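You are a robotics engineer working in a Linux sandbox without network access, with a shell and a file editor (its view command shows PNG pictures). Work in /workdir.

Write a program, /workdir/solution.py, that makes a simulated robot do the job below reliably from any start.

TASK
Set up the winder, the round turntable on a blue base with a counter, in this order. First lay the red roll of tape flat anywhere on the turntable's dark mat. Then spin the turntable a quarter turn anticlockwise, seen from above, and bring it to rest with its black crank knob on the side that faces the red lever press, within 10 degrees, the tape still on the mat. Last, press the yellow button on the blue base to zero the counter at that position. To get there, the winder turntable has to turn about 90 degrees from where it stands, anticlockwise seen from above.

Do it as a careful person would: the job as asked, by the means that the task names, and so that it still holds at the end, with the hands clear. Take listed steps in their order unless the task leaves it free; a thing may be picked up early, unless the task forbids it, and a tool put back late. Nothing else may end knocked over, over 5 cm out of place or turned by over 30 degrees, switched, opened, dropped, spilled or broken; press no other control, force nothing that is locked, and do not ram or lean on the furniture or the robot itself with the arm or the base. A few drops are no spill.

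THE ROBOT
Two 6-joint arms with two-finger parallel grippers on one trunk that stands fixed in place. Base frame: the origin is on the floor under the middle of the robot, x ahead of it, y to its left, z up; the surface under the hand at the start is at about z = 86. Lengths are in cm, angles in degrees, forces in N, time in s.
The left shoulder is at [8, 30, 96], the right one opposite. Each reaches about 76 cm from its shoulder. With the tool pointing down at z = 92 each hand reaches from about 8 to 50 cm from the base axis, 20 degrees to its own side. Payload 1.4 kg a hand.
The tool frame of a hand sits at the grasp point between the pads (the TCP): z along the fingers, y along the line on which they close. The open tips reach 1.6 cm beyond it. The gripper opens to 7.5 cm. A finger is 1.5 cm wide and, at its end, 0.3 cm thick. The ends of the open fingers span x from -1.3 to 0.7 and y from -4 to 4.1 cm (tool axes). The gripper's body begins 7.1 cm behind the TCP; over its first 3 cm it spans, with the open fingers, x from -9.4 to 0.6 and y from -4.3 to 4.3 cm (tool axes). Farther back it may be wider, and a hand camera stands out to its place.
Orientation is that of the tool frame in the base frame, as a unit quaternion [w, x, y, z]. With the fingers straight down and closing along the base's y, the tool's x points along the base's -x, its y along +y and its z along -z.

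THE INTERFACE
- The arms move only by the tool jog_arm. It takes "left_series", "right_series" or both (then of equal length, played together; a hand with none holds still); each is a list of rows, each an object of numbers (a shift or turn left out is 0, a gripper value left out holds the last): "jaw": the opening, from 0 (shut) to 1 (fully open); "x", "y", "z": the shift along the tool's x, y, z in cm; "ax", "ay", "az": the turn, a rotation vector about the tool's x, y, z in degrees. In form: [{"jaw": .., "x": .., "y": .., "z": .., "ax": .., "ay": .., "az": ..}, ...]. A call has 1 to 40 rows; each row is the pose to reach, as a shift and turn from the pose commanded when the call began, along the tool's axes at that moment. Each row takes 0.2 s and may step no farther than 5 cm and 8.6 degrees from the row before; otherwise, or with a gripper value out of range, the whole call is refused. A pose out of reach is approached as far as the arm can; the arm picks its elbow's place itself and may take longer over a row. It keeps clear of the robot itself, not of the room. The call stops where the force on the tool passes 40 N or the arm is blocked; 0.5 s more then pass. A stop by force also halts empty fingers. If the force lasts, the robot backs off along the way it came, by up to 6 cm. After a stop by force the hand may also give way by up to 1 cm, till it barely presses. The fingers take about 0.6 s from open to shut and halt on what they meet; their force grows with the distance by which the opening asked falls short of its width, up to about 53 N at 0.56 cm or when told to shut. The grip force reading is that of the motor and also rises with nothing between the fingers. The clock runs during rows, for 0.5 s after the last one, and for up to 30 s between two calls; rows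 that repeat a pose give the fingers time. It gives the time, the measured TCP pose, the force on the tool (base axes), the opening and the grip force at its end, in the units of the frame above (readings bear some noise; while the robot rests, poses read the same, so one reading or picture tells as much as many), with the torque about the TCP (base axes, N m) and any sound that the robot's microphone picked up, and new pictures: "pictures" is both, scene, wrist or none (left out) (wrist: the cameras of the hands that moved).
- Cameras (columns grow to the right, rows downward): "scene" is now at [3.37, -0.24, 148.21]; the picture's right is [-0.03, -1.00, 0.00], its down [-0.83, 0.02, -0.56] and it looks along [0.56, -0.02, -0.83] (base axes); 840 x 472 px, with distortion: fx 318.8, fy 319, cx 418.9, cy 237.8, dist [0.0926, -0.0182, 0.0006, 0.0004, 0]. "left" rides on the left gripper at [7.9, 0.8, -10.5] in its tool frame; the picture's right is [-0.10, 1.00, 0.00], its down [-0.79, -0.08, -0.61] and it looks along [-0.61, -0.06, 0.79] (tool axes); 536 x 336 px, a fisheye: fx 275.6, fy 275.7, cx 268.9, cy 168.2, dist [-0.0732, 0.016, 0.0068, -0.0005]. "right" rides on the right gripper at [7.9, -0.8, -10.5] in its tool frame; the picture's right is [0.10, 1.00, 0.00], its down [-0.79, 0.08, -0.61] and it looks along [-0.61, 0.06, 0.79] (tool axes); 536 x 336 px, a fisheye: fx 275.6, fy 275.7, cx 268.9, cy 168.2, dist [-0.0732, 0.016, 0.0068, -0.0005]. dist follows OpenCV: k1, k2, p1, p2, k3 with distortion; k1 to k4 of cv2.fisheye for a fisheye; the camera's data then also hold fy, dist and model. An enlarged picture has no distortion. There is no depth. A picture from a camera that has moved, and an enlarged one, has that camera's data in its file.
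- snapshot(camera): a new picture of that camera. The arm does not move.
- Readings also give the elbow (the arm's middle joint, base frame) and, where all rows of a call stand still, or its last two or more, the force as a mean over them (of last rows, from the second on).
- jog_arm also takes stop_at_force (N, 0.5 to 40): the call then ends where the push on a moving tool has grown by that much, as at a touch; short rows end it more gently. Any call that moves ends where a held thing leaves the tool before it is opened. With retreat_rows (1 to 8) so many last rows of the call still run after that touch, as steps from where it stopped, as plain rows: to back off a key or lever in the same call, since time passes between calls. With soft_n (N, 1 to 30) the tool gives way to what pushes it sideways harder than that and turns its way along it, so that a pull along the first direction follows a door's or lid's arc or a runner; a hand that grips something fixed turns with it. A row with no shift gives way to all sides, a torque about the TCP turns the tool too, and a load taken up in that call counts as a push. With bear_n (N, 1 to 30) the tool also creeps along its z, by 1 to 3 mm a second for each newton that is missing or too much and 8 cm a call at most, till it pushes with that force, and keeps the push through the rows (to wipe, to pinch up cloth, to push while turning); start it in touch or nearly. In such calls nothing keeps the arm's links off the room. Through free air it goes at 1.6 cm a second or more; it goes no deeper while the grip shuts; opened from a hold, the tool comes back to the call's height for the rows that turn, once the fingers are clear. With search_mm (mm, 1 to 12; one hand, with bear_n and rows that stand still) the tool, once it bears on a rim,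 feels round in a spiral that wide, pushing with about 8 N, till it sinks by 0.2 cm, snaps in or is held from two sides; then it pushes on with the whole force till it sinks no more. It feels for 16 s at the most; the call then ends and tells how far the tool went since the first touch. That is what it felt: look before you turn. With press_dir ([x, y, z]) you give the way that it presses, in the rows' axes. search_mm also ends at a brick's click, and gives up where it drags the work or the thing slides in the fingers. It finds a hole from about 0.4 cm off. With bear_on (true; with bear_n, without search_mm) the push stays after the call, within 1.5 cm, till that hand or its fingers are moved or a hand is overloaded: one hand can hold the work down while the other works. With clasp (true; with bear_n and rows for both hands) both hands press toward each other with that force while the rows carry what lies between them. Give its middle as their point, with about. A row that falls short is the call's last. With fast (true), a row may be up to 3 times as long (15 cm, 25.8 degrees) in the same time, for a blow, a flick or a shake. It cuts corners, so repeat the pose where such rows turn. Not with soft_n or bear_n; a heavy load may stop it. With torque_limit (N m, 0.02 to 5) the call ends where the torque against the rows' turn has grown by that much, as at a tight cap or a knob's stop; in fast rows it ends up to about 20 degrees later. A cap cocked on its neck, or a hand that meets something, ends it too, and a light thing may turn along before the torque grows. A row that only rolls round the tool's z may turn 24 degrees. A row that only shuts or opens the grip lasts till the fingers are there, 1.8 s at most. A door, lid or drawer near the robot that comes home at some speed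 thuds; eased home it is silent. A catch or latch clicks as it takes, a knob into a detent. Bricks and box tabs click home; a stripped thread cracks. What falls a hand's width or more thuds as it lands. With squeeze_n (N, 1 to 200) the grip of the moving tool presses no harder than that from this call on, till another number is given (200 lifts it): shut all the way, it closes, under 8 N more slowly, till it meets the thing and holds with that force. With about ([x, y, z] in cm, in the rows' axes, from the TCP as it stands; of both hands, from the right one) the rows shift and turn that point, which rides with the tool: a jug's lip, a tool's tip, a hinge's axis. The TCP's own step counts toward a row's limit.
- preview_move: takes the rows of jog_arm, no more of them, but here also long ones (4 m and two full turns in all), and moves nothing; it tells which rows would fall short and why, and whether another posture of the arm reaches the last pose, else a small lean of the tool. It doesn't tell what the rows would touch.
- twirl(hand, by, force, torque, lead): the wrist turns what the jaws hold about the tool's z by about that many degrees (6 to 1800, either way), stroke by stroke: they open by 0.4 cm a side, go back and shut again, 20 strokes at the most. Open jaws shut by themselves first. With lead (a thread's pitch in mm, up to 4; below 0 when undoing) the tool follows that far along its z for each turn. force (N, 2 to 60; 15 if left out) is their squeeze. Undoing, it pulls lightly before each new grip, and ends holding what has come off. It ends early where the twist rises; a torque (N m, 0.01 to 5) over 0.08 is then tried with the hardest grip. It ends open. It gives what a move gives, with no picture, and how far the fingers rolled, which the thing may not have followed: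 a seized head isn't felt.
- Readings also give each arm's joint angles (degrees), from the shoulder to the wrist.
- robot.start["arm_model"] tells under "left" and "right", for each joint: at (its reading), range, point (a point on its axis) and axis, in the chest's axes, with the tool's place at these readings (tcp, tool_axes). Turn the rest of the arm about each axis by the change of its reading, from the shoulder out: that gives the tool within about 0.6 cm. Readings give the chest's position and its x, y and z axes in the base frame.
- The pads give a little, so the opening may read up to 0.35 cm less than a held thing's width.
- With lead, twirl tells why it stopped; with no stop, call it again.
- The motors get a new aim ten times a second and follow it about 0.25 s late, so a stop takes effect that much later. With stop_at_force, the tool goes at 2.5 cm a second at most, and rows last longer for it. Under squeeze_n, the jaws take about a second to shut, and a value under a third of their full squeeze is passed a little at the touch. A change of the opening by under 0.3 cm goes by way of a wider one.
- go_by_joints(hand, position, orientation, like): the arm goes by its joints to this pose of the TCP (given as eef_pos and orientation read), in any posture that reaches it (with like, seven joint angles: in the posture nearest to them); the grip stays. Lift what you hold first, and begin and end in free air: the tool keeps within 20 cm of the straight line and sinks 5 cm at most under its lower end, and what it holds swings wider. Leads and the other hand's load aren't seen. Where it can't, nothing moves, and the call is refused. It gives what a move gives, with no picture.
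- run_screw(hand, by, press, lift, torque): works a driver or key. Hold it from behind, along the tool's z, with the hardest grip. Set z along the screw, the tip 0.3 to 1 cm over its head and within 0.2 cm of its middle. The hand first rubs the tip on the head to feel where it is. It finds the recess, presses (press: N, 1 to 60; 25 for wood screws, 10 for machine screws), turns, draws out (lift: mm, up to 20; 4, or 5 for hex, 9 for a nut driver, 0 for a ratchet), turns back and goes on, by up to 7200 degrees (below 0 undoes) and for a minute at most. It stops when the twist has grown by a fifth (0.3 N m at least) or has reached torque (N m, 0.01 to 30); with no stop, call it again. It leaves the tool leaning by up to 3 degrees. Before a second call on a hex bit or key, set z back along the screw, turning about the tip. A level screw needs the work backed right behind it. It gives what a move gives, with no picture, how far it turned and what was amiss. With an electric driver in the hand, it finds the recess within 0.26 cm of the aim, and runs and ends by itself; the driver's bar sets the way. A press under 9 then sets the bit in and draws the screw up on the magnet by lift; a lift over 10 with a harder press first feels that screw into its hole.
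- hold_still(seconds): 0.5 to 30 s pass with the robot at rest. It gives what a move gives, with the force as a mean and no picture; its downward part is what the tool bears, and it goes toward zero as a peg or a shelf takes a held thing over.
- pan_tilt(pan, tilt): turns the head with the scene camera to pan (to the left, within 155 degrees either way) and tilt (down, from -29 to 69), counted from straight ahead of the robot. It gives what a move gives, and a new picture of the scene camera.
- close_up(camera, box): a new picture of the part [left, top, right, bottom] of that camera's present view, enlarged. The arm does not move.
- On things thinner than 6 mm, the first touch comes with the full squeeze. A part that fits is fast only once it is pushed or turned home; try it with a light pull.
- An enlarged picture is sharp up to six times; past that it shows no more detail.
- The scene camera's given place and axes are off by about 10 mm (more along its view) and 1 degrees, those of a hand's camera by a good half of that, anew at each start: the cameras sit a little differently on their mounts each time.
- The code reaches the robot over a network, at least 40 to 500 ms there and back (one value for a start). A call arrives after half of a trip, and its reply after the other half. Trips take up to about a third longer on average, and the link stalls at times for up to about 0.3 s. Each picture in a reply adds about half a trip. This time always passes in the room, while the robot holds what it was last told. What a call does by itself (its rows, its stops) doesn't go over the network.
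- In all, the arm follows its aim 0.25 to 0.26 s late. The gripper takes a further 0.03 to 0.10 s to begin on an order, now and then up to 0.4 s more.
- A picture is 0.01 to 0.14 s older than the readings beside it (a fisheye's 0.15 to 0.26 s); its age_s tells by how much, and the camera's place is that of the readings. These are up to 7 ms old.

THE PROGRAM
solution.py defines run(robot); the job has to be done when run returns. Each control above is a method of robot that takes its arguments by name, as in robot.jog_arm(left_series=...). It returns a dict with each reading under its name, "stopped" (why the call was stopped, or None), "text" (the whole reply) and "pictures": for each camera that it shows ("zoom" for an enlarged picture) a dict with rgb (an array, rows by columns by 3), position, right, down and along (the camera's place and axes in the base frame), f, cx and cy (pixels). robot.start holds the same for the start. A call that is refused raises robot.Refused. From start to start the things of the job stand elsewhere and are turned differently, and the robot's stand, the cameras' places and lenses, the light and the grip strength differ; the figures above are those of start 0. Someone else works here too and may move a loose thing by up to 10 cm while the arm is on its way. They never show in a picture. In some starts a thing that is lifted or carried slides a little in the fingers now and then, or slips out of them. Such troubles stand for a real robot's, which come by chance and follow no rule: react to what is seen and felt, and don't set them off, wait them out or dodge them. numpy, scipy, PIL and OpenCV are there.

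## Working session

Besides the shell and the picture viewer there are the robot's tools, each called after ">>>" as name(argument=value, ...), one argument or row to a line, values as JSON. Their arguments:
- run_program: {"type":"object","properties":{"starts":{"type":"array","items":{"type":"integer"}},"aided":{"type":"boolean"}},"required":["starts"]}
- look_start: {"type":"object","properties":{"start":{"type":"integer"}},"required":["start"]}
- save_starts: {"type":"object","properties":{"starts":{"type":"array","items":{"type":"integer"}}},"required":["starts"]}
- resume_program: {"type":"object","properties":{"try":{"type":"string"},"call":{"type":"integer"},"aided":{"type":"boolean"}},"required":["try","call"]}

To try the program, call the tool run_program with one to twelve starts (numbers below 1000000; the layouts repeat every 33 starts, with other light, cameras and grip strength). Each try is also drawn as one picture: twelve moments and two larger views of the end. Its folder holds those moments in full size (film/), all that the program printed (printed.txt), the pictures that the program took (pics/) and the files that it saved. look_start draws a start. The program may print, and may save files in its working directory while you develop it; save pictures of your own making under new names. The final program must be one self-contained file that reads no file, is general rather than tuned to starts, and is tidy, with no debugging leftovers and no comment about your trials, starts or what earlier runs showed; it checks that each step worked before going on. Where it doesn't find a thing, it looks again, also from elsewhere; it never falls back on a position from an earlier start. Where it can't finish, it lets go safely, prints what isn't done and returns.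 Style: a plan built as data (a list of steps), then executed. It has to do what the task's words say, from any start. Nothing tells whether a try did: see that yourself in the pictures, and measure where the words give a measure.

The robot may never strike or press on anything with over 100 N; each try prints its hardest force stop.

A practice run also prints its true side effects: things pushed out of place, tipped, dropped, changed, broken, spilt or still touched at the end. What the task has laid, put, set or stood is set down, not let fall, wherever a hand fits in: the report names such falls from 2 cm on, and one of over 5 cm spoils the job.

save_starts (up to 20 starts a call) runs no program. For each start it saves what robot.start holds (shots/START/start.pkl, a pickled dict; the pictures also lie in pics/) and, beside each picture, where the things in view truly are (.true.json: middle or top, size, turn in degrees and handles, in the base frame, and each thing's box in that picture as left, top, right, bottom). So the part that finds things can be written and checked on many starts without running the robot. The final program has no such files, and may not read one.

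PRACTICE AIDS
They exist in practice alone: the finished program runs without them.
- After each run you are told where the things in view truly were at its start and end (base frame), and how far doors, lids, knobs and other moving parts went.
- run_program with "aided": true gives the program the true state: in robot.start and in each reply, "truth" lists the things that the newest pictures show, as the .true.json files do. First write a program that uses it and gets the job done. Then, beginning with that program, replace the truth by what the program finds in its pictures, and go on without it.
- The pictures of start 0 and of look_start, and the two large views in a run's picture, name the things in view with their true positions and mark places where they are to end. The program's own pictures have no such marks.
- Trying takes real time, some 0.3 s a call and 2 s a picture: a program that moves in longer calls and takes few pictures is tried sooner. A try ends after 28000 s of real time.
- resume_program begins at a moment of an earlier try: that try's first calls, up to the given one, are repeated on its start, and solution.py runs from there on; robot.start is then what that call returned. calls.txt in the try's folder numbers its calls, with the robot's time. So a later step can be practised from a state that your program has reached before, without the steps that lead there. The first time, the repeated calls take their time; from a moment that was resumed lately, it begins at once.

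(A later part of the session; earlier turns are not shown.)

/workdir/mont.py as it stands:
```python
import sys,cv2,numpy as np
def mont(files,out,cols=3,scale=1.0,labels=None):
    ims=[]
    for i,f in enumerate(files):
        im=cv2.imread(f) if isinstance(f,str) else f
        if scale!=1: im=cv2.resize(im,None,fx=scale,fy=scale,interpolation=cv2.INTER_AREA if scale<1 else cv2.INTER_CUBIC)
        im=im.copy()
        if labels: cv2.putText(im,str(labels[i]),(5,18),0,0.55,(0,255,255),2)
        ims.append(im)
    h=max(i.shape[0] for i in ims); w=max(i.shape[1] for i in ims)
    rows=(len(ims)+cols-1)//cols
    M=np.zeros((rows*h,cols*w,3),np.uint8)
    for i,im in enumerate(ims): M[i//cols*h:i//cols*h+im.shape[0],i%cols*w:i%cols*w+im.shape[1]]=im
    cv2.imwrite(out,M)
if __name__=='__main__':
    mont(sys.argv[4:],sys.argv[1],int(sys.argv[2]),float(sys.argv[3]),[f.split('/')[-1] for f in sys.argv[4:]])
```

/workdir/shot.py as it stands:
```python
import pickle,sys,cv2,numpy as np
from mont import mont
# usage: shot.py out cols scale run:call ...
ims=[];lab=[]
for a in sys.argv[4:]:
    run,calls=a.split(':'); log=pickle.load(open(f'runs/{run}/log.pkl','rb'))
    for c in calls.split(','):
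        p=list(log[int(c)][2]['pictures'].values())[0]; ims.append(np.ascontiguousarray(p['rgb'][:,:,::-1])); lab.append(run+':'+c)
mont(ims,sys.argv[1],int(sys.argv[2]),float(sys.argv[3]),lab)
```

>>> run_program(
  starts=[25,4,6,9,23,28,30,22,14,16],
)

```text
start 25: the program ran to its end; ended at 168 s after 79 calls; force stops 0; side effects: none; picture: runs/016_start25/film.png
truly, at the start (base frame, cm): insulating tape middle [57.5, -24.0, 86.9], turned -130.0 degrees; winder mat top [82.0, -17.0, 91.3], turned -90.0 degrees; winder turntable middle [81.8, -17.0, 91.0], turned to 0.0 degrees (shut 0.0, open 360.0); counter reset button middle [65.9, -20.5, 89.7], slid to -0.0 (shut 0.0, open 0.3); black cut heat-shrink sleeve middle [61.7, 40.5, 86.4]; red cut heat-shrink sleeve middle [64.0, 38.5, 86.4]; blue cut heat-shrink sleeve middle [66.3, 36.5, 86.4]; test splice middle [62.7, -46.7, 86.8], turned -94.0 degrees; red cut wire middle [62.3, 10.5, 86.2]; black cut wire middle [63.2, 9.8, 86.2]; yellow cut wire middle [64.1, 9.1, 86.2]; cut length of spiral wrap middle [67.9, 10.5, 86.3]; press ram middle [71.5, -47.0, 101.5], slid to -0.0 (shut 0.0, open 3.8); test splice middle [62.7, -61.7, 86.8], turned -89.0 degrees; spiral wrap tail middle [59.5, 69.8, 88.3]
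truly, at the end (base frame, cm): insulating tape middle [87.7, -22.1, 92.3], turned -27.0 degrees; winder mat top [82.0, -17.0, 91.3], turned -3.0 degrees; winder turntable middle [82.0, -17.2, 91.0], turned to 86.9 degrees (shut 0.0, open 360.0); counter reset button middle [65.9, -20.5, 89.7], slid to -0.0 (shut 0.0, open 0.3); test splice middle [62.7, -46.7, 86.8], turned -94.0 degrees; black cut heat-shrink sleeve middle [61.7, 40.5, 86.4]; red cut heat-shrink sleeve middle [64.0, 38.5, 86.4]; blue cut heat-shrink sleeve middle [66.3, 36.5, 86.4]; press ram middle [71.5, -47.0, 101.5], slid to -0.0 (shut 0.0, open 3.8)
truly, parts that move: winder turntable turns from 0 (shut) to 360 (open) degrees: 0 at the start, -2.4 to 87.1 on the way, 86.9 at the end; counter reset button slides from 0 (shut) to 3 (open) mm: -0 at the start, -0 to 3 on the way, -0 at the end; press ram slides from 0 (shut) to 38 (open) mm: -0 at the start, -0 to -0 on the way, -0 at the end; press lever turns from 0 (shut) to 70 (open) degrees: -0 at the start, -0 to -0 on the way, -0 at the end
Done.

start 4: the program ran to its end; ended at 187 s after 92 calls; force stops 0; side effects: none; picture: runs/016_start4/film.png
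truly, at the start (base frame, cm): insulating tape middle [47.0, -3.1, 86.9], turned 66.0 degrees; winder mat top [82.0, -12.0, 91.3], turned -90.0 degrees; winder turntable middle [81.8, -12.0, 91.0], turned to 0.0 degrees (shut 0.0, open 360.0); counter reset button middle [65.9, -15.5, 89.7], slid to -0.0 (shut 0.0, open 0.3); test splice middle [62.7, -34.3, 86.8], turned -94.0 degrees; black cut heat-shrink sleeve middle [61.7, 45.5, 86.4]; red cut wire middle [62.3, 15.5, 86.2]; red cut heat-shrink sleeve middle [64.0, 43.5, 86.4]; black cut wire middle [63.2, 14.8, 86.2]; blue cut heat-shrink sleeve middle [66.3, 41.5, 86.4]; yellow cut wire middle [64.1, 14.1, 86.2]; test splice middle [62.7, -49.3, 86.8], turned -89.0 degrees; cut length of spiral wrap middle [67.9, 15.5, 86.3]; press ram middle [71.5, -42.0, 101.5], slid to -0.0 (shut 0.0, open 3.8); blue tubing reel middle [79.5, 13.0, 87.4], turned -90.0 degrees; press lever middle [71.8, -45.6, 114.0], turned to -0.0 degrees (shut 0.0, open 70.0)
truly, at the end (base frame, cm): insulating tape middle [86.4, -17.9, 92.3], turned 143.0 degrees; winder mat top [82.0, -12.0, 91.3], turned -2.0 degrees; winder turntable middle [82.0, -12.2, 91.0], turned to 88.0 degrees (shut 0.0, open 360.0); counter reset button middle [65.9, -15.5, 89.7], slid to -0.0 (shut 0.0, open 0.3); test splice middle [62.7, -34.3, 86.8], turned -94.0 degrees; black cut heat-shrink sleeve middle [61.7, 45.5, 86.4]; test splice middle [62.7, -49.3, 86.8], turned -89.0 degrees; red cut heat-shrink sleeve middle [64.0, 43.5, 86.4]; blue cut heat-shrink sleeve middle [66.3, 41.5, 86.4]
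truly, parts that move: winder turntable turns from 0 (shut) to 360 (open) degrees: 0 at the start, -1.1 to 88 on the way, 88 at the end; counter reset button slides from 0 (shut) to 3 (open) mm: -0 at the start, -0 to 3 on the way, -0 at the end; press ram slides from 0 (shut) to 38 (open) mm: -0 at the start, -0 to -0 on the way, -0 at the end; press lever turns from 0 (shut) to 70 (open) degrees: -0 at the start, -0 to -0 on the way, -0 at the end
Done.

start 6: the program ran to its end; ended at 158 s after 67 calls; force stops 0; side effects: none; picture: runs/016_start6/film.png
truly, at the start (base frame, cm): insulating tape middle [43.4, 10.7, 86.9], turned -30.0 degrees; winder mat top [82.0, -12.0, 91.3], turned -90.0 degrees; winder turntable middle [81.8, -12.0, 91.0], turned to 0.0 degrees (shut 0.0, open 360.0); counter reset button middle [65.9, -15.5, 89.7], slid to -0.0 (shut 0.0, open 0.3); test splice middle [62.7, -34.0, 86.8], turned -94.0 degrees; red cut wire middle [62.3, 15.5, 86.2]; black cut heat-shrink sleeve middle [61.7, 45.5, 86.4]; black cut wire middle [63.2, 14.8, 86.2]; red cut heat-shrink sleeve middle [64.0, 43.5, 86.4]; yellow cut wire middle [64.1, 14.1, 86.2]; blue cut heat-shrink sleeve middle [66.3, 41.5, 86.4]; test splice middle [62.7, -49.0, 86.8], turned -89.0 degrees; cut length of spiral wrap middle [67.9, 15.5, 86.3]; press ram middle [71.5, -42.0, 101.5], slid to -0.0 (shut 0.0, open 3.8); blue tubing reel middle [79.5, 13.0, 87.4], turned -90.0 degrees; press lever middle [71.8, -45.6, 114.0], turned to -0.0 degrees (shut 0.0, open 70.0)
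truly, at the end (base frame, cm): insulating tape middle [86.2, -18.0, 92.3], turned 43.0 degrees; winder mat top [82.0, -12.0, 91.3], turned -3.0 degrees; winder turntable middle [82.0, -12.2, 91.0], turned to 87.5 degrees (shut 0.0, open 360.0); counter reset button middle [65.9, -15.5, 89.7], slid to -0.0 (shut 0.0, open 0.3); test splice middle [62.7, -34.0, 86.8], turned -94.0 degrees; black cut heat-shrink sleeve middle [61.7, 45.5, 86.4]; test splice middle [62.7, -49.0, 86.8], turned -89.0 degrees; red cut heat-shrink sleeve middle [64.0, 43.5, 86.4]; blue cut heat-shrink sleeve middle [66.3, 41.5, 86.4]; red cut wire middle [62.3, 15.5, 86.2]
truly, parts that move: winder turntable turns from 0 (shut) to 360 (open) degrees: 0 at the start, -3.7 to 87.8 on the way, 87.5 at the end; counter reset button slides from 0 (shut) to 3 (open) mm: -0 at the start, -0 to 3 on the way, -0 at the end; press ram slides from 0 (shut) to 38 (open) mm: -0 at the start, -0 to -0 on the way, -0 at the end; press lever turns from 0 (shut) to 70 (open) degrees: -0 at the start, -0 to -0 on the way, -0 at the end
Done.

start 9: the program ran to its end; ended at 133 s after 66 calls; force stops 0; side effects: none; picture: runs/016_start9/film.png
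truly, at the start (base frame, cm): insulating tape middle [43.1, 15.8, 86.9], turned 61.0 degrees; winder mat top [82.0, -12.0, 91.3], turned -90.0 degrees; winder turntable middle [81.8, -12.0, 91.0], turned to 0.0 degrees (shut 0.0, open 360.0); counter reset button middle [65.9, -15.5, 89.7], slid to -0.0 (shut 0.0, open 0.3); test splice middle [53.5, -30.0, 86.8], turned -94.0 degrees; test splice middle [53.5, -45.0, 86.8], turned -89.0 degrees; red cut wire middle [62.3, 15.5, 86.2]; black cut heat-shrink sleeve middle [61.7, 45.5, 86.4]; black cut wire middle [63.2, 14.8, 86.2]; blue cut heat-shrink sleeve middle [66.3, 41.5, 86.4]; yellow cut wire middle [64.1, 14.1, 86.2]; cut length of spiral wrap middle [67.9, 15.5, 86.3]; press ram middle [71.5, -42.0, 101.5], slid to -0.0 (shut 0.0, open 3.8); blue tubing reel middle [79.5, 13.0, 87.4], turned -90.0 degrees; press lever middle [71.8, -45.6, 114.0], turned to -0.0 degrees (shut 0.0, open 70.0)
truly, at the end (base frame, cm): insulating tape middle [86.5, -17.5, 92.3], turned 136.0 degrees; winder mat top [82.0, -12.0, 91.3], turned 1.0 degrees; winder turntable middle [82.0, -12.2, 91.0], turned to 90.7 degrees (shut 0.0, open 360.0); counter reset button middle [65.9, -15.5, 89.7], slid to -0.0 (shut 0.0, open 0.3); test splice middle [53.5, -30.0, 86.8], turned -94.0 degrees; test splice middle [53.5, -45.0, 86.8], turned -89.0 degrees; black cut heat-shrink sleeve middle [61.7, 45.5, 86.4]; red cut heat-shrink sleeve middle [64.0, 43.5, 86.4]; blue cut heat-shrink sleeve middle [66.3, 41.5, 86.4]; red cut wire middle [62.3, 15.5, 86.2]
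truly, parts that move: winder turntable turns from 0 (shut) to 360 (open) degrees: 0 at the start, -2.5 to 91 on the way, 90.7 at the end; counter reset button slides from 0 (shut) to 3 (open) mm: -0 at the start, -0 to 3 on the way, -0 at the end; press ram slides from 0 (shut) to 38 (open) mm: -0 at the start, -0 to -0 on the way, -0 at the end; press lever turns from 0 (shut) to 70 (open) degrees: -0 at the start, -0 to -0 on the way, -0 at the end
Done.

start 23: the program ran to its end; ended at 129 s after 66 calls; force stops 0; side effects: none; picture: runs/016_start23/film.png
truly, at the start (base frame, cm): insulating tape middle [46.2, -10.6, 86.9], turned 1.0 degrees; winder mat top [82.0, -12.0, 91.3], turned -90.0 degrees; winder turntable middle [81.8, -12.0, 91.0], turned to 0.0 degrees (shut 0.0, open 360.0); counter reset button middle [65.9, -15.5, 89.7], slid to -0.0 (shut 0.0, open 0.3); black cut heat-shrink sleeve middle [61.7, 45.5, 86.4]; red cut wire middle [62.3, 15.5, 86.2]; red cut heat-shrink sleeve middle [64.0, 43.5, 86.4]; black cut wire middle [63.2, 14.8, 86.2]; test splice middle [62.7, -46.5, 86.8], turned -94.0 degrees; blue cut heat-shrink sleeve middle [66.3, 41.5, 86.4]; yellow cut wire middle [64.1, 14.1, 86.2]; cut length of spiral wrap middle [67.9, 15.5, 86.3]; press ram middle [71.5, -42.0, 101.5], slid to -0.0 (shut 0.0, open 3.8); test splice middle [62.7, -61.5, 86.8], turned -89.0 degrees; blue tubing reel middle [79.5, 13.0, 87.4], turned -90.0 degrees; press lever middle [71.8, -45.6, 114.0], turned to -0.0 degrees (shut 0.0, open 70.0)
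truly, at the end (base frame, cm): insulating tape middle [87.9, -15.9, 92.3], turned 91.0 degrees; winder mat top [82.0, -12.0, 91.3], turned 0.0 degrees; winder turntable middle [82.0, -12.2, 91.0], turned to 90.1 degrees (shut 0.0, open 360.0); counter reset button middle [65.9, -15.5, 89.7], slid to -0.0 (shut 0.0, open 0.3); black cut heat-shrink sleeve middle [61.7, 45.5, 86.4]; red cut heat-shrink sleeve middle [64.0, 43.5, 86.4]; test splice middle [62.7, -46.5, 86.8], turned -94.0 degrees; blue cut heat-shrink sleeve middle [66.3, 41.5, 86.4]; red cut wire middle [62.3, 15.5, 86.2]
truly, parts that move: winder turntable turns from 0 (shut) to 360 (open) degrees: 0 at the start, -2.7 to 90.5 on the way, 90.1 at the end; counter reset button slides from 0 (shut) to 3 (open) mm: -0 at the start, -0 to 3 on the way, -0 at the end; press ram slides from 0 (shut) to 38 (open) mm: -0 at the start, -0 to -0 on the way, -0 at the end; press lever turns from 0 (shut) to 70 (open) degrees: -0 at the start, -0 to -0 on the way, -0 at the end
Done.

start 28: the program ran to its end; ended at 184 s after 79 calls; force stops 0; side effects: none; picture: runs/016_start28/film.png
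truly, at the start (base frame, cm): insulating tape middle [40.3, -8.2, 86.9], turned 145.0 degrees; winder mat top [82.0, -12.0, 91.3], turned -90.0 degrees; winder turntable middle [81.8, -12.0, 91.0], turned to 0.0 degrees (shut 0.0, open 360.0); counter reset button middle [65.9, -15.5, 89.7], slid to -0.0 (shut 0.0, open 0.3); test splice middle [49.7, -30.0, 86.8], turned -94.0 degrees; test splice middle [49.7, -45.0, 86.8], turned -89.0 degrees; red cut wire middle [62.3, 15.5, 86.2]; black cut wire middle [63.2, 14.8, 86.2]; blue cut heat-shrink sleeve middle [66.3, 41.5, 86.4]; yellow cut wire middle [64.1, 14.1, 86.2]; cut length of spiral wrap middle [67.9, 15.5, 86.3]; press ram middle [71.5, -42.0, 101.5], slid to -0.0 (shut 0.0, open 3.8); blue tubing reel middle [79.5, 13.0, 87.4], turned -90.0 degrees; press lever middle [71.8, -45.6, 114.0], turned to -0.0 degrees (shut 0.0, open 70.0)
truly, at the end (base frame, cm): insulating tape middle [87.5, -16.2, 92.3], turned -148.0 degrees; winder mat top [82.0, -12.0, 91.3], turned -3.0 degrees; winder turntable middle [82.0, -12.2, 91.0], turned to 87.5 degrees (shut 0.0, open 360.0); counter reset button middle [65.9, -15.5, 89.7], slid to -0.0 (shut 0.0, open 0.3); test splice middle [49.7, -30.0, 86.8], turned -94.0 degrees; test splice middle [49.7, -45.0, 86.8], turned -89.0 degrees; black cut heat-shrink sleeve middle [61.7, 45.5, 86.4]; red cut heat-shrink sleeve middle [64.0, 43.5, 86.4]; blue cut heat-shrink sleeve middle [66.3, 41.5, 86.4]; press ram middle [71.5, -42.0, 101.5], slid to -0.0 (shut 0.0, open 3.8); red cut wire middle [62.3, 15.5, 86.2]
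truly, parts that move: winder turntable turns from 0 (shut) to 360 (open) degrees: 0 at the start, -4.3 to 87.5 on the way, 87.5 at the end; counter reset button slides from 0 (shut) to 3 (open) mm: -0 at the start, -0 to 3 on the way, -0 at the end; press ram slides from 0 (shut) to 38 (open) mm: -0 at the start, -0 to -0 on the way, -0 at the end; press lever turns from 0 (shut) to 70 (open) degrees: -0 at the start, -0 to -0 on the way, -0 at the end
Done.

start 30: the program ran to its end; ended at 144 s after 66 calls; force stops 0; side effects: none; picture: runs/016_start30/film.png
truly, at the start (base frame, cm): insulating tape middle [51.6, 4.6, 86.9], turned 78.0 degrees; winder mat top [82.0, -12.0, 91.3], turned -90.0 degrees; winder turntable middle [81.8, -12.0, 91.0], turned to 0.0 degrees (shut 0.0, open 360.0); counter reset button middle [65.9, -15.5, 89.7], slid to -0.0 (shut 0.0, open 0.3); test splice middle [62.7, -25.2, 86.8], turned -94.0 degrees; test splice middle [62.7, -40.2, 86.8], turned -89.0 degrees; red cut wire middle [62.3, 15.5, 86.2]; black cut heat-shrink sleeve middle [61.7, 45.5, 86.4]; black cut wire middle [63.2, 14.8, 86.2]; red cut heat-shrink sleeve middle [64.0, 43.5, 86.4]; yellow cut wire middle [64.1, 14.1, 86.2]; blue cut heat-shrink sleeve middle [66.3, 41.5, 86.4]; cut length of spiral wrap middle [67.9, 15.5, 86.3]; press ram middle [71.5, -42.0, 101.5], slid to -0.0 (shut 0.0, open 3.8); blue tubing reel middle [79.5, 13.0, 87.4], turned -90.0 degrees; press lever middle [71.8, -45.6, 114.0], turned to -0.0 degrees (shut 0.0, open 70.0)
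truly, at the end (base frame, cm): insulating tape middle [87.7, -16.2, 92.3], turned 154.0 degrees; winder mat top [82.0, -12.0, 91.3], turned -1.0 degrees; winder turntable middle [82.0, -12.2, 91.0], turned to 88.8 degrees (shut 0.0, open 360.0); counter reset button middle [65.9, -15.5, 89.7], slid to -0.0 (shut 0.0, open 0.3); black cut heat-shrink sleeve middle [61.7, 45.5, 86.4]; test splice middle [62.7, -40.2, 86.8], turned -89.0 degrees; test splice middle [62.7, -25.2, 86.8], turned -94.0 degrees; red cut heat-shrink sleeve middle [64.0, 43.5, 86.4]; blue cut heat-shrink sleeve middle [66.3, 41.5, 86.4]; red cut wire middle [62.3, 15.5, 86.2]
truly, parts that move: winder turntable turns from 0 (shut) to 360 (open) degrees: 0 at the start, -3.6 to 89.1 on the way, 88.8 at the end; counter reset button slides from 0 (shut) to 3 (open) mm: -0 at the start, -0 to 3 on the way, -0 at the end; press ram slides from 0 (shut) to 38 (open) mm: -0 at the start, -0 to -0 on the way, -0 at the end; press lever turns from 0 (shut) to 70 (open) degrees: -0 at the start, -0 to -0 on the way, -0 at the end
Done.

start 22: the program ran to its end; ended at 149 s after 66 calls; force stops 0; side effects: none; picture: runs/016_start22/film.png
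truly, at the start (base frame, cm): insulating tape middle [43.1, -7.8, 86.9], turned 110.0 degrees; winder mat top [82.0, -17.0, 91.3], turned -90.0 degrees; winder turntable middle [81.8, -17.0, 91.0], turned to 0.0 degrees (shut 0.0, open 360.0); counter reset button middle [65.9, -20.5, 89.7], slid to -0.0 (shut 0.0, open 0.3); test splice middle [48.5, -35.0, 86.8], turned -94.0 degrees; test splice middle [48.5, -50.0, 86.8], turned -89.0 degrees; black cut heat-shrink sleeve middle [61.7, 40.5, 86.4]; red cut heat-shrink sleeve middle [64.0, 38.5, 86.4]; blue cut heat-shrink sleeve middle [66.3, 36.5, 86.4]; red cut wire middle [62.3, 10.5, 86.2]; black cut wire middle [63.2, 9.8, 86.2]; yellow cut wire middle [64.1, 9.1, 86.2]; cut length of spiral wrap middle [67.9, 10.5, 86.3]; press ram middle [71.5, -47.0, 101.5], slid to -0.0 (shut 0.0, open 3.8); spiral wrap tail middle [59.5, 69.8, 88.3]
truly, at the end (base frame, cm): insulating tape middle [87.0, -22.0, 92.3], turned -171.0 degrees; winder mat top [82.0, -17.0, 91.3], turned -2.0 degrees; winder turntable middle [82.0, -17.2, 91.0], turned to 88.3 degrees (shut 0.0, open 360.0); counter reset button middle [65.9, -20.5, 89.7], slid to -0.0 (shut 0.0, open 0.3); test splice middle [48.5, -35.0, 86.8], turned -94.0 degrees; test splice middle [48.5, -50.0, 86.8], turned -89.0 degrees; black cut heat-shrink sleeve middle [61.7, 40.5, 86.4]; red cut heat-shrink sleeve middle [64.0, 38.5, 86.4]; blue cut heat-shrink sleeve middle [66.3, 36.5, 86.4]
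truly, parts that move: winder turntable turns from 0 (shut) to 360 (open) degrees: 0 at the start, -4.6 to 88.7 on the way, 88.3 at the end; counter reset button slides from 0 (shut) to 3 (open) mm: -0 at the start, -0 to 3 on the way, -0 at the end; press ram slides from 0 (shut) to 38 (open) mm: -0 at the start, -0 to -0 on the way, -0 at the end; press lever turns from 0 (shut) to 70 (open) degrees: -0 at the start, -0 to -0 on the way, -0 at the end
Done.

start 14: the program ran to its end; ended at 168 s after 87 calls; force stops 0; side effects: none; picture: runs/016_start14/film.png
truly, at the start (base frame, cm): insulating tape middle [43.0, 7.0, 86.9], turned -78.0 degrees; winder mat top [77.0, 3.0, 91.3], turned -90.0 degrees; winder turntable middle [76.8, 3.0, 91.0], turned to 0.0 degrees (shut 0.0, open 360.0); counter reset button middle [60.9, -0.5, 89.7], slid to -0.0 (shut 0.0, open 0.3); red cut wire middle [57.3, 30.5, 86.2]; test splice middle [57.7, -28.3, 86.8], turned -94.0 degrees; black cut wire middle [58.2, 29.8, 86.2]; yellow cut wire middle [59.1, 29.1, 86.2]; test splice middle [57.7, -43.3, 86.8], turned -89.0 degrees; cut length of spiral wrap middle [62.9, 30.5, 86.3]; press ram middle [66.5, -27.0, 101.5], slid to -0.0 (shut 0.0, open 3.8); blue cut heat-shrink sleeve middle [61.3, 56.5, 86.4]; red cut heat-shrink sleeve middle [59.0, 58.5, 86.4]; blue tubing reel middle [74.5, 28.0, 87.4], turned -90.0 degrees; black cut heat-shrink sleeve middle [56.7, 60.5, 86.4]; press lever middle [66.8, -30.6, 114.0], turned to -0.0 degrees (shut 0.0, open 70.0)
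truly, at the end (base frame, cm): insulating tape middle [71.4, -1.1, 92.3], turned 20.0 degrees; winder mat top [77.0, 3.0, 91.3], turned 2.0 degrees; winder turntable middle [77.0, 2.8, 91.0], turned to 91.6 degrees (shut 0.0, open 360.0); counter reset button middle [60.9, -0.5, 89.7], slid to -0.0 (shut 0.0, open 0.3); red cut wire middle [57.3, 30.5, 86.2]; test splice middle [57.7, -28.3, 86.8], turned -94.0 degrees; test splice middle [57.7, -43.3, 86.8], turned -89.0 degrees; black cut wire middle [58.2, 29.8, 86.2]; yellow cut wire middle [59.1, 29.1, 86.2]; cut length of spiral wrap middle [62.9, 30.5, 86.3]; press ram middle [66.5, -27.0, 101.5], slid to -0.0 (shut 0.0, open 3.8); press lever middle [66.8, -30.6, 114.0], turned to -0.0 degrees (shut 0.0, open 70.0); black cut heat-shrink sleeve middle [56.7, 60.5, 86.4]; red cut heat-shrink sleeve middle [59.0, 58.5, 86.4]; blue cut heat-shrink sleeve middle [61.3, 56.5, 86.4]
truly, parts that move: winder turntable turns from 0 (shut) to 360 (open) degrees: 0 at the start, -4 to 91.9 on the way, 91.6 at the end; counter reset button slides from 0 (shut) to 3 (open) mm: -0 at the start, -0 to 3 on the way, -0 at the end; press ram slides from 0 (shut) to 38 (open) mm: -0 at the start, -0 to -0 on the way, -0 at the end; press lever turns from 0 (shut) to 70 (open) degrees: -0 at the start, -0 to -0 on the way, -0 at the end
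While trying to lay the tape flat on the mat: the tape slipped out of the fingers.
Done.

start 16: the program ran to its end; ended at 136 s after 69 calls; force stops 0; side effects: none; picture: runs/016_start16/film.png
truly, at the start (base frame, cm): insulating tape middle [38.2, 21.4, 86.9], turned 9.0 degrees; winder mat top [77.0, -7.0, 91.3], turned -90.0 degrees; winder turntable middle [76.8, -7.0, 91.0], turned to 0.0 degrees (shut 0.0, open 360.0); counter reset button middle [60.9, -10.5, 89.7], slid to -0.0 (shut 0.0, open 0.3); test splice middle [53.5, -25.0, 86.8], turned -94.0 degrees; test splice middle [53.5, -40.0, 86.8], turned -89.0 degrees; red cut wire middle [57.3, 20.5, 86.2]; black cut wire middle [58.2, 19.8, 86.2]; yellow cut wire middle [59.1, 19.1, 86.2]; cut length of spiral wrap middle [62.9, 20.5, 86.3]; black cut heat-shrink sleeve middle [56.7, 50.5, 86.4]; red cut heat-shrink sleeve middle [59.0, 48.5, 86.4]; blue cut heat-shrink sleeve middle [61.3, 46.5, 86.4]; press ram middle [66.5, -37.0, 101.5], slid to -0.0 (shut 0.0, open 3.8); blue tubing reel middle [74.5, 18.0, 87.4], turned -90.0 degrees; press lever middle [66.8, -40.6, 114.0], turned to -0.0 degrees (shut 0.0, open 70.0)
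truly, at the end (base frame, cm): insulating tape middle [83.3, -10.9, 92.3], turned 69.0 degrees; winder mat top [77.0, -7.0, 91.3], turned 0.0 degrees; winder turntable middle [77.0, -7.2, 91.0], turned to 89.7 degrees (shut 0.0, open 360.0); counter reset button middle [60.9, -10.5, 89.7], slid to -0.0 (shut 0.0, open 0.3); test splice middle [53.5, -40.0, 86.8], turned -89.0 degrees; test splice middle [53.5, -25.0, 86.8], turned -94.0 degrees; black cut heat-shrink sleeve middle [56.7, 50.5, 86.4]; red cut wire middle [57.3, 20.5, 86.2]; red cut heat-shrink sleeve middle [59.0, 48.5, 86.4]; press ram middle [66.5, -37.0, 101.5], slid to -0.0 (shut 0.0, open 3.8); black cut wire middle [58.2, 19.8, 86.2]; blue cut heat-shrink sleeve middle [61.3, 46.5, 86.4]; yellow cut wire middle [59.1, 19.1, 86.2]; press lever middle [66.8, -40.6, 114.0], turned to -0.0 degrees (shut 0.0, open 70.0); cut length of spiral wrap middle [62.9, 20.5, 86.3]
truly, parts that move: winder turntable turns from 0 (shut) to 360 (open) degrees: 0 at the start, -4.9 to 90.1 on the way, 89.7 at the end; counter reset button slides from 0 (shut) to 3 (open) mm: -0 at the start, -0 to 3 on the way, -0 at the end; press ram slides from 0 (shut) to 38 (open) mm: -0 at the start, -0 to -0 on the way, -0 at the end; press lever turns from 0 (shut) to 70 (open) degrees: -0 at the start, -0 to -0 on the way, -0 at the end
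Done.
```

```bash
cd /workdir && for s in 14 4; do echo "== $s"; grep -v '^  #' runs/016_start$s/notes.txt | cut -c1-170; done; grep -n -B6 -A8 "SETBACK\|slip\|left the" runs/016_start14/notes.txt | cut -c1-260 | head -60
```

```text
== 14
inspect (array([76.94,  3.33, 91.3 ]), -0.1) knob 180.0 None tape [-33.66   4.16  -4.82] [0.01 0.   1.  ] 33.9 [1. 1.] (0.4s)
sight_winder [-0.39  0.14  0.62 -0.21  0.53  4.27] [0.75 1.  ] [ 53.15  12.78 101.79] head -19.7 lean 45.1 (0.1s)
sight_tape [1. 1.] tape [40.07 13.75 87.35] (0.0s)
sight_tape [1. 1.] tape [40.22 13.97 87.09] (0.0s)
sight_tape [1. 1.] tape [40.19 13.86 87.18] (0.0s)
lower [39.54 14.17 87.96] head -25.3 lean 46.0 miss [ 0.   -0.03  0.14] tip [40.18 13.83 86.57] (0.0s)
inspect (array([76.94,  3.33, 91.3 ]), -0.1) knob 180.0 None tape [-37.02  10.45  -4.78] [ 0.01 -0.    1.  ] 38.5 [1. 1.] (0.4s)
sight_winder [-0.51  0.55  0.36  0.33 -0.07  4.16] [0.82 1.  ] [ 53.54  12.62 101.08] head -20.8 lean 46.1 (0.1s)
sight_tape [1. 1.] tape [39.61 13.82 87.02] (0.1s)
sight_tape [1. 1.] tape [39.55 13.82 87.06] (0.0s)
lower [38.9  14.13 87.84] head -25.7 lean 46.0 miss [0.05 0.01 0.09] tip [39.6  13.84 86.4 ] (0.0s)
sight_held_tape [ 0.37 -0.    1.06] (0.0s)
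spot_on_mat [71.67  9.26 93.05] head -27.6 lean 64.0 spot [-4.58  5.56  0.95] gap 2.0 (0.3s)
sight_held_tape [0.63 0.   1.25] (0.0s)
spot_on_mat [71.61  9.29 93.36] head -27.6 lean 64.0 spot [-4.58  5.56  0.95] gap 2.0 (0.5s)
lower [71.61  9.29 93.36] head -27.6 lean 64.0 miss [ 0.47 -0.1   1.85] tip [73.17  8.64 94.03] (0.0s)
press tip [73.4   8.68 93.79] aim [72.46  8.84 91.13] (0.0s)
inspect (array([76.94,  3.33, 91.3 ]), -0.1) knob 179.8 None tape [-4.04  5.67  1.11] [-0.01 -0.    1.  ] 7.0 [1. 1.] (0.4s)
sight_winder [-0.51  0.87  0.28  0.79 -0.3   4.23] [0.83 1.  ] [ 53.61  12.5  101.24] head -21.2 lean 45.9 (0.1s)
stroke 92.1 [70.91 15.44 92.45] head -20.6 lean 58.0 from 113.4 to -154.4 (0.9s)
lower [70.91 15.44 92.45] head -20.6 lean 58.0 miss [ 0.09 -0.    0.41] tip [71.96 15.08 91.51] (0.0s)
press tip [72.84 15.17 91.47] aim [71.49 15.22 89.1 ] (0.0s)
inspect (array([76.94,  3.33, 91.3 ]), -0.1) knob 271.8 None tape [-5.83 -4.06  1.19] [-0.01 -0.    1.  ] 7.1 [1. 1.] (0.4s)
sight_winder [-0.55  0.73  0.22  0.54 -0.38  4.11] [0.81 1.  ] [ 53.64  12.21 101.28] head -19.8 lean 46.0 (0.0s)
sight_winder [-0.35  0.83 -0.05  0.7  -0.39  4.17] [0.82 1.  ] [59.09  1.27 95.23] head -28.6 lean 44.8 (0.1s)
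lower [60.07  0.27 91.6 ] head -28.8 lean 44.0 miss [ 0.07 -0.02  0.25] tip [60.73 -0.07 90.3 ] (0.0s)
press tip [61.16 -0.22 89.97] aim [60.36  0.11 88.35] (0.0s)
press tip [61.23 -0.23 89.91] aim [60.23  0.18 87.65] (0.0s)
inspect (array([76.94,  3.33, 91.3 ]), -0.1) knob 271.7 None tape [-5.86 -4.06  1.22] [-0.01 -0.    1.  ] 7.1 [1. 1.] (0.5s)
== 4
inspect (array([ 82.44, -10.91,  91.3 ]), 0.3) knob 179.9 None tape [-34.73   9.01  -4.66] [ 0. -0.  1.] 35.9 [1. 1.] (0.4s)
sight_winder [-1.69  0.82  0.86  0.14 -5.51 -0.88] [0.94 1.  ] [ 57.85 -16.09 103.24] head 13.7 lean 51.2 (0.0s)
sight_tape [1. 1.] tape [47.19 -2.16 86.92] (0.0s)
sight_tape [1. 1.] tape [47.17 -2.15 86.92] (0.1s)
lower [46.57 -2.55 87.7 ] head 34.1 lean 46.0 miss [ 0.02 -0.05 -0.06] tip [47.18 -2.2  86.1 ] (0.0s)
sight_held_tape [0.23 0.   1.46] (0.0s)
spot_on_mat [ 74.46 -16.68  92.97] head 21.2 lean 70.0 spot [-6.81 -5.26  0.95] gap 1.0 (0.7s)
sight_held_tape [0.28 0.   1.49] (0.0s)
spot_on_mat [ 74.46 -16.68  93.02] head 21.2 lean 70.0 spot [-6.81 -5.26  0.95] gap 1.0 (0.6s)
lower [ 74.46 -16.68  93.02] head 21.2 lean 70.0 miss [ 0.18 -0.05  0.92] tip [ 75.84 -16.27  92.84] (0.0s)
press tip [ 76.   -16.31  92.72] aim [ 75.46 -16.29  90.92] (0.0s)
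inspect (array([ 82.44, -10.91,  91.3 ]), 0.3) knob 180.1 None tape [-7.21 -5.45  1.16] [-0.01  0.    1.  ] 9.0 [1. 1.] (0.5s)
sight_winder [-1.63  0.79  0.79  0.17 -5.49 -0.96] [0.87 1.  ] [ 57.98 -17.34 101.35] head 13.3 lean 45.6 (0.1s)
lower [ 70.16 -19.65  93.24] head 9.9 lean 64.0 miss [-0.02 -0.02  0.28] tip [ 71.27 -19.47  92.28] (0.0s)
inspect (array([ 82.44, -10.91,  91.3 ]), 0.3) knob 180.1 None tape [-5.94 -4.58  1.17] [-0.01  0.    1.  ] 7.5 [1. 1.] (0.4s)
sight_winder [-1.6   0.82  0.78  0.2  -5.51 -0.95] [0.91 1.  ] [ 58.11 -17.21 101.47] head 13.4 lean 45.6 (0.1s)
stroke 91.8 [70.41 -4.44 92.29] head 14.0 lean 66.0 from 147.8 to -120.4 (0.4s)
lower [70.41 -4.44 92.29] head 14.0 lean 66.0 miss [0.11 0.02 0.23] tip [71.69 -4.14 91.33] (0.0s)
press tip [71.86 -3.89 91.1 ] aim [71.19 -4.25 89.1 ] (0.0s)
inspect (array([ 82.44, -10.91,  91.3 ]), 0.3) knob 264.9 None tape [ 3.91 -6.08  1.1 ] [-0.01 -0.    1.  ] 7.2 [1. 1.] (0.4s)
sight_winder [-1.62  0.84  0.7   0.2  -5.63 -1.  ] [0.86 1.  ] [ 58.03 -17.14 101.45] head 13.2 lean 45.7 (0.0s)
stroke 7.1 [ 68.91 -13.48  92.48] head 14.0 lean 56.0 from -169.9 to -162.8 (1.0s)
lower [ 68.91 -13.48  92.48] head 14.0 lean 56.0 miss [ 0.16 -0.04  0.16] tip [ 70.03 -13.28  91.27] (0.0s)
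press tip [ 70.44 -13.23  91.07] aim [ 69.47 -13.34  89.1 ] (0.0s)
inspect (array([ 82.44, -10.91,  91.3 ]), 0.3) knob 268.1 None tape [ 4.22 -5.83  1.14] [-0.01 -0.    1.  ] 7.2 [1. 1.] (0.5s)
sight_winder [-1.65  0.85  0.78  0.24 -5.59 -0.98] [0.89 1.  ] [ 58.26 -17.21 101.52] head 13.2 lean 45.5 (0.1s)
sight_winder [-1.66  0.87  0.74  0.15 -5.52 -1.  ] [0.78 1.  ] [ 63.99 -15.37  95.61] head 14.1 lean 46.4 (0.1s)
lower [ 65.47 -14.74  91.58] head 14.4 lean 46.0 miss [ 0.11 -0.01  0.19] tip [ 66.28 -14.57  90.24] (0.0s)
press tip [ 66.53 -14.64  89.86] aim [ 65.84 -14.64  88.35] (0.0s)
press tip [ 66.62 -14.6   89.81] aim [ 65.71 -14.68  87.65] (0.0s)
inspect (array([ 82.44, -10.91,  91.3 ]), 0.3) knob 268.1 None tape [ 4.21 -5.83  1.14] [-0.01 -0.    1.  ] 7.2 [1. 1.] (0.5s)
27-  #23 snapshot left
28-sight_tape [1. 1.] tape [40.19 13.86 87.18] (0.0s)
29-  #24 34.7 l 7 [39.15, 13.91, 88.33] F [-4.0, 1.7, 0.3] w 7.5 el 138.4 
30-  #25 36.5 l 6 [39.9, 13.59, 87.58] F [-3.2, 1.3, 1.1] w 7.5 el 137.8 
31-lower [39.54 14.17 87.96] head -25.3 lean 46.0 miss [ 0.   -0.03  0.14] tip [40.18 13.83 86.57] (0.0s)
32-  #26 38.5 l 3 [40.16, 13.51, 87.69] F [-2.0, 0.2, 0.8] w 6.04 el 137.3 
33:  #27 41.3 l 12 [39.96, 13.55, 94.2] F [0.9, 0.0, 0.6] w 3.47 el 127.1 stopped in row 11 (left hand): the held thing left the tool; the commanded pose is now the measured one stopped in row 11 (left hand): the held thing left the tool; the commanded pose is
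34-  #28 42.8 l 4 [39.86, 13.62, 95.0] F [-0.1, 0.2, -1.7] w 0.5 el 125.3 
35-  #29 46.2 l 14 [26.86, 34.89, 102.65] F [-0.2, -0.6, -1.7] w 0.0 el 114.6 
36-  #30 pan_tilt 0 48
37-  #31 close_up scene [332, 133, 471, 241]
38-inspect (array([76.94,  3.33, 91.3 ]), -0.1) knob 180.0 None tape [-37.02  10.45  -4.78] [ 0.01 -0.    1.  ] 38.5 [1. 1.] (0.4s)
39-  #32 52.2 l 18 [53.92, 11.89, 100.72] F [-5.1, 1.9, -1.6] w 0.0 el 82.0 
40-  #33 hold_still 0.5
41-  #34 snapshot left
```

View /workdir/runs/016_start14/film.png

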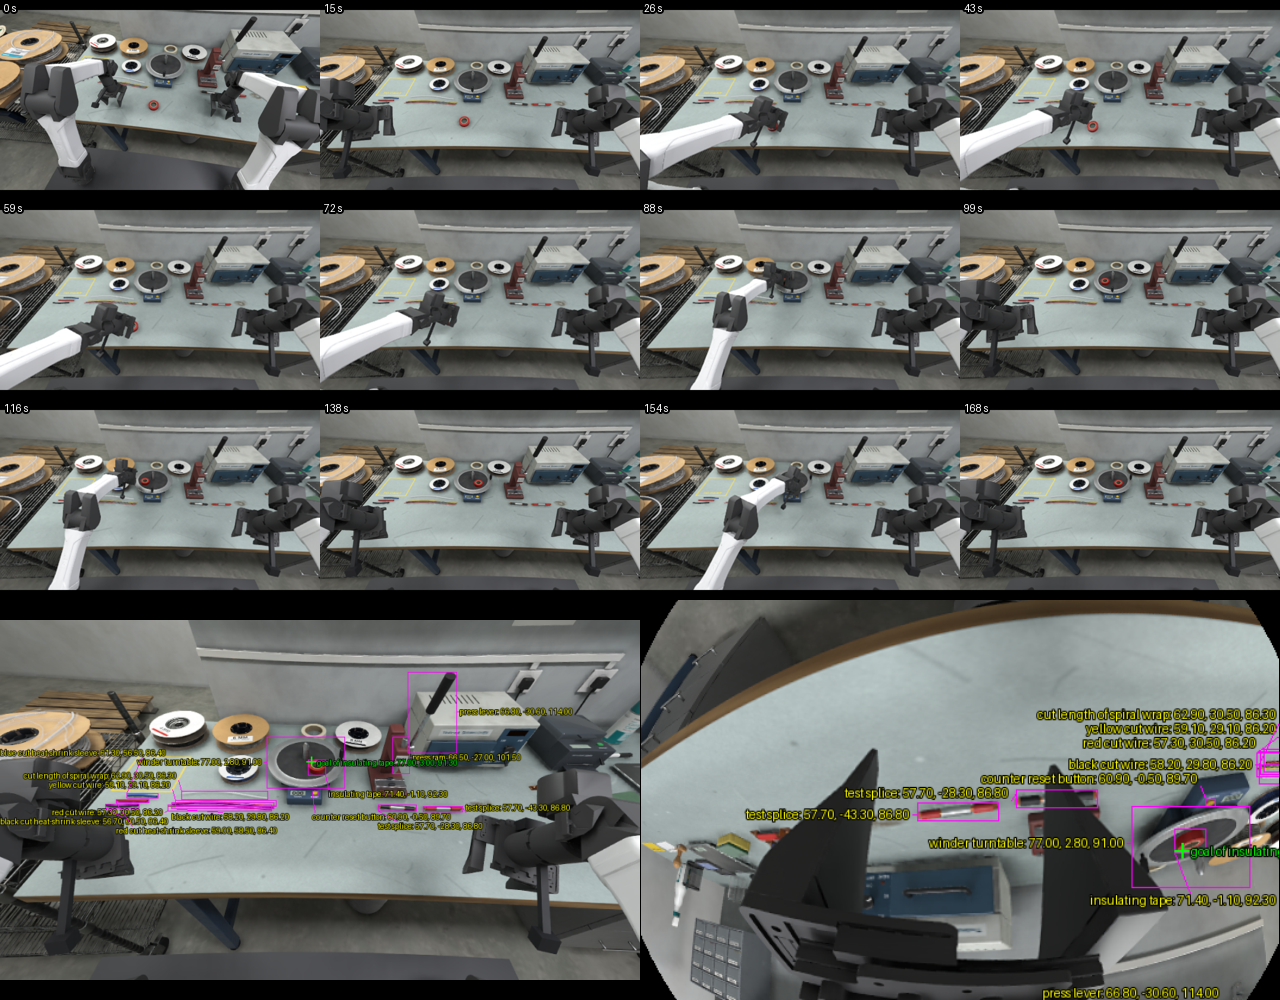

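```bash
cd /workdir && grep -n -A22 "lower \[38.9" runs/016_start14/notes.txt | cut -c1-150; ls runs/016_start14/film | head -20
```

```text
54:lower [38.9  14.13 87.84] head -25.7 lean 46.0 miss [0.05 0.01 0.09] tip [39.6  13.84 86.4 ] (0.0s)
55-  #44 68.7 l 3 [39.59, 13.33, 87.64] F [-3.6, 1.9, 0.4] w 5.95 el 137.8 
56-  #45 72.0 l 13 [39.39, 13.51, 94.85] F [0.3, 1.6, -2.4] w 5.95 el 126.6 
57-  #46 hold_still 0.5
58-  #47 snapshot left
59-sight_held_tape [ 0.37 -0.    1.06] (0.0s)
60-spot_on_mat [71.67  9.26 93.05] head -27.6 lean 64.0 spot [-4.58  5.56  0.95] gap 2.0 (0.3s)
61-  #48 76.4 l 11 [59.32, 15.04, 95.88] F [-5.3, 1.1, -0.8] w 5.95 el 101.1 
62-  #49 hold_still 0.5
63-  #50 snapshot left
64-sight_held_tape [0.63 0.   1.25] (0.0s)
65-spot_on_mat [71.61  9.29 93.36] head -27.6 lean 64.0 spot [-4.58  5.56  0.95] gap 2.0 (0.5s)
66-  #51 81.1 l 11 [70.55, 9.5, 96.55] F [-14.5, 4.5, -2.8] w 5.92 el 52.1 
67-  #52 83.1 l 7 [71.71, 8.96, 94.79] F [-14.8, 3.5, -0.5] w 5.92 el 47.4 
68-  #53 85.4 l 8 [72.48, 8.44, 94.83] F [-7.2, 2.1, 2.0] w 5.92 el 47.4 
69-lower [71.61  9.29 93.36] head -27.6 lean 64.0 miss [ 0.47 -0.1   1.85] tip [73.17  8.64 94.03] (0.0s)
70-  #54 86.8 l 4 [72.69, 8.49, 94.57] F [4.6, -1.1, 3.7] w 5.95 el 48.8 
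71-press tip [73.4   8.68 93.79] aim [72.46  8.84 91.13] (0.0s)
72-  #55 88.3 l 3 [72.32, 8.59, 93.51] F [0.0, -0.1, 1.1] w 7.44 el 50.0 
73-  #56 90.7 l 9 [72.3, 8.7, 96.25] F [-3.4, 0.1, -2.2] w 7.44 el 43.1 
74-  #57 97.8 l 32 [26.94, 34.74, 103.35] F [0.2, -1.1, -0.5] w 7.44 el 112.7 
75-  #58 pan_tilt 0 48
76-  #59 close_up scene [331, 135, 471, 243]
00_0s.png
01_15s.png
02_26s.png
03_43s.png
04_59s.png
05_72s.png
06_88s.png
07_99s.png
08_116s.png
09_138s.png
10_154s.png
11_168s.png
```

```bash
cd /workdir && python3 shot.py v/a.png 2 1.2 016_start14:47,50 016_start4:25,28 2>&1 | tail -1; grep -n -B1 "sight_held" runs/016_start4/notes.txt | cut -c1-80; for r in runs/016_*; do grep -A6 "^spot_on_mat" $r/notes.txt | grep "^lower" | cut -c1-120; done
```

```text
IndexError: list index out of range
31-  #26 snapshot right
32:sight_held_tape [0.23 0.   1.46] (0.0s)
--
36-  #29 snapshot right
37:sight_held_tape [0.28 0.   1.49] (0.0s)
lower [71.61  9.29 93.36] head -27.6 lean 64.0 miss [ 0.47 -0.1   1.85] tip [73.17  8.64 94.03] (0.0s)
lower [ 71.57 -13.49  93.06] head 24.3 lean 60.0 miss [0.26 0.   0.68] tip [ 72.8  -13.05  92.42] (0.0s)
lower [ 75.85 -23.67  92.98] head 25.5 lean 66.0 miss [ 0.38 -0.04  1.19] tip [ 77.34 -23.2   93.  ] (0.0s)
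lower [ 78.37 -19.3   92.9 ] head 18.5 lean 70.0 miss [ 0.36 -0.07  1.31] tip [ 79.97 -18.96  93.13] (0.0s)
lower [ 72.44 -23.4   92.66] head 15.9 lean 68.0 miss [ 0.34 -0.06  1.13] tip [ 73.98 -23.12  92.65] (0.0s)
lower [ 76.77 -18.92  92.99] head 19.0 lean 66.0 miss [ 0.15 -0.09  1.35] tip [ 78.09 -18.63  93.18] (0.0s)
lower [ 77.68 -18.46  92.97] head 19.3 lean 68.0 miss [0.16 0.04 1.28] tip [ 79.04 -18.02  93.13] (0.0s)
lower [ 74.46 -16.68  93.02] head 21.2 lean 70.0 miss [ 0.18 -0.05  0.92] tip [ 75.84 -16.27  92.84] (0.0s)
lower [ 75.77 -16.41  93.16] head 31.3 lean 70.0 miss [ 0.25 -0.08  1.21] tip [ 77.13 -15.82  93.27] (0.0s)
lower [ 74.98 -19.08  92.85] head 29.3 lean 70.0 miss [ 0.3  -0.06  1.54] tip [ 76.43 -18.51  93.32] (0.0s)
```

```bash
cd /workdir && python3 shot.py v/a.png 2 1.2 016_start14:47,50 016_start4:26,29 2>&1 | tail -1; for r in runs/016_*; do grep -A9 "^spot_on_mat" $r/notes.txt | grep -A2 -B1 "^press" | cut -c1-100; done
```

```text
  #54 86.8 l 4 [72.69, 8.49, 94.57] F [4.6, -1.1, 3.7] w 5.95 el 48.8 
press tip [73.4   8.68 93.79] aim [72.46  8.84 91.13] (0.0s)
  #55 88.3 l 3 [72.32, 8.59, 93.51] F [0.0, -0.1, 1.1] w 7.44 el 50.0 
  #56 90.7 l 9 [72.3, 8.7, 96.25] F [-3.4, 0.1, -2.2] w 7.44 el 43.1 
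  #36 59.2 r 6 [72.72, -13.3, 92.78] F [7.2, 1.9, 2.4] w 5.96 el 46.7 
press tip [ 73.09 -13.07  91.72] aim [ 72.36 -13.13  90.75] (0.0s)
  #37 60.6 r 3 [72.69, -13.34, 92.69] F [7.3, 2.0, 1.4] w 7.48 el 47.2 
  #38 62.9 r 8 [72.7, -13.39, 96.67] F [-5.7, -1.4, -1.4] w 7.48 el 37.6 
  #33 63.1 r 5 [76.11, -22.35, 94.4] F [8.7, 0.4, 1.9] w 6.0 el 48.6 
press tip [ 77.42 -23.27  91.83] aim [ 76.75 -23.24  90.79] (0.0s)
  #34 65.1 r 3 [76.14, -22.44, 94.47] F [2.7, -1.0, 0.7] w 7.49 el 48.7 
  #35 67.8 r 9 [76.07, -22.36, 98.69] F [-7.8, 0.0, -1.7] w 7.49 el 42.0 
  #33 52.2 r 5 [77.4, -17.99, 93.35] F [7.7, 1.1, 1.9] w 6.05 el 45.5 
press tip [ 80.04 -18.94  92.07] aim [ 79.39 -18.96  90.8 ] (0.0s)
  #34 54.0 r 3 [77.4, -18.04, 93.36] F [-0.5, 0.4, -0.9] w 7.49 el 45.6 
  #35 56.4 r 9 [77.41, -18.06, 97.26] F [-6.6, -0.4, -1.1] w 7.49 el 37.8 
  #33 57.3 r 6 [76.16, -23.8, 91.41] F [2.9, -0.6, 2.0] w 5.98 el 43.4 
press tip [ 73.98 -23.2   92.42] aim [ 73.44 -23.11  90.51] (0.0s)
  #34 58.9 r 3 [76.01, -23.77, 91.1] F [0.3, -0.3, 1.9] w 7.49 el 43.9 
  #35 61.4 r 9 [76.22, -23.81, 94.03] F [12.4, 0.9, 0.9] w 7.49 el 33.4 
  #33 64.0 r 4 [77.14, -17.74, 96.31] F [9.1, 0.9, 1.6] w 5.99 el 46.7 
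press tip [ 78.3  -18.65  92.08] aim [ 77.71 -18.6   90.8 ] (0.0s)
  #34 65.8 r 3 [77.14, -17.64, 96.26] F [8.9, 1.0, 2.1] w 7.51 el 47.3 
  #35 68.5 r 9 [77.11, -17.66, 100.65] F [-3.6, -0.1, -0.9] w 7.51 el 39.3 
  #33 60.6 r 4 [77.2, -17.84, 94.55] F [7.0, -0.2, 1.9] w 6.01 el 45.5 
press tip [ 79.2  -18.14  92.03] aim [ 78.67 -18.12  90.82] (0.0s)
  #34 62.1 r 3 [77.16, -17.85, 94.43] F [8.7, 1.9, 2.7] w 7.5 el 45.7 
  #35 64.7 r 9 [77.12, -17.89, 98.95] F [-7.8, -1.8, -0.2] w 7.5 el 38.4 
  #33 52.7 r 5 [75.52, -17.85, 91.57] F [4.4, 1.1, 1.9] w 6.15 el 47.3 
press tip [ 76.   -16.31  92.72] aim [ 75.46 -16.29  90.92] (0.0s)
  #34 54.1 r 3 [75.28, -17.86, 91.05] F [1.3, -0.3, 0.9] w 7.51 el 48.2 
  #35 56.4 r 9 [75.26, -17.88, 93.08] F [2.1, 0.3, -1.8] w 7.51 el 41.0 
  #33 66.5 r 5 [76.05, -16.78, 92.62] F [9.0, 1.0, 2.2] w 5.96 el 41.1 
press tip [ 77.19 -15.82  92.08] aim [ 76.69 -15.85  91.05] (0.0s)
  #34 68.2 r 3 [75.95, -16.8, 92.25] F [5.0, 1.4, 1.3] w 7.48 el 41.6 
  #35 70.8 r 8 [75.56, -16.91, 94.56] F [12.3, 1.6, -0.9] w 7.48 el 36.7 
  #33 55.8 r 5 [75.82, -17.28, 93.17] F [7.0, 0.8, 1.2] w 6.0 el 47.3 
press tip [ 76.43 -18.55  91.99] aim [ 75.92 -18.55  90.75] (0.0s)
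  #34 57.6 r 3 [75.86, -17.33, 93.26] F [0.8, -0.2, 0.3] w 7.48 el 47.3 
  #35 60.0 r 9 [75.89, -17.36, 96.74] F [-1.1, -0.3, -0.7] w 7.48 el 39.7 
```

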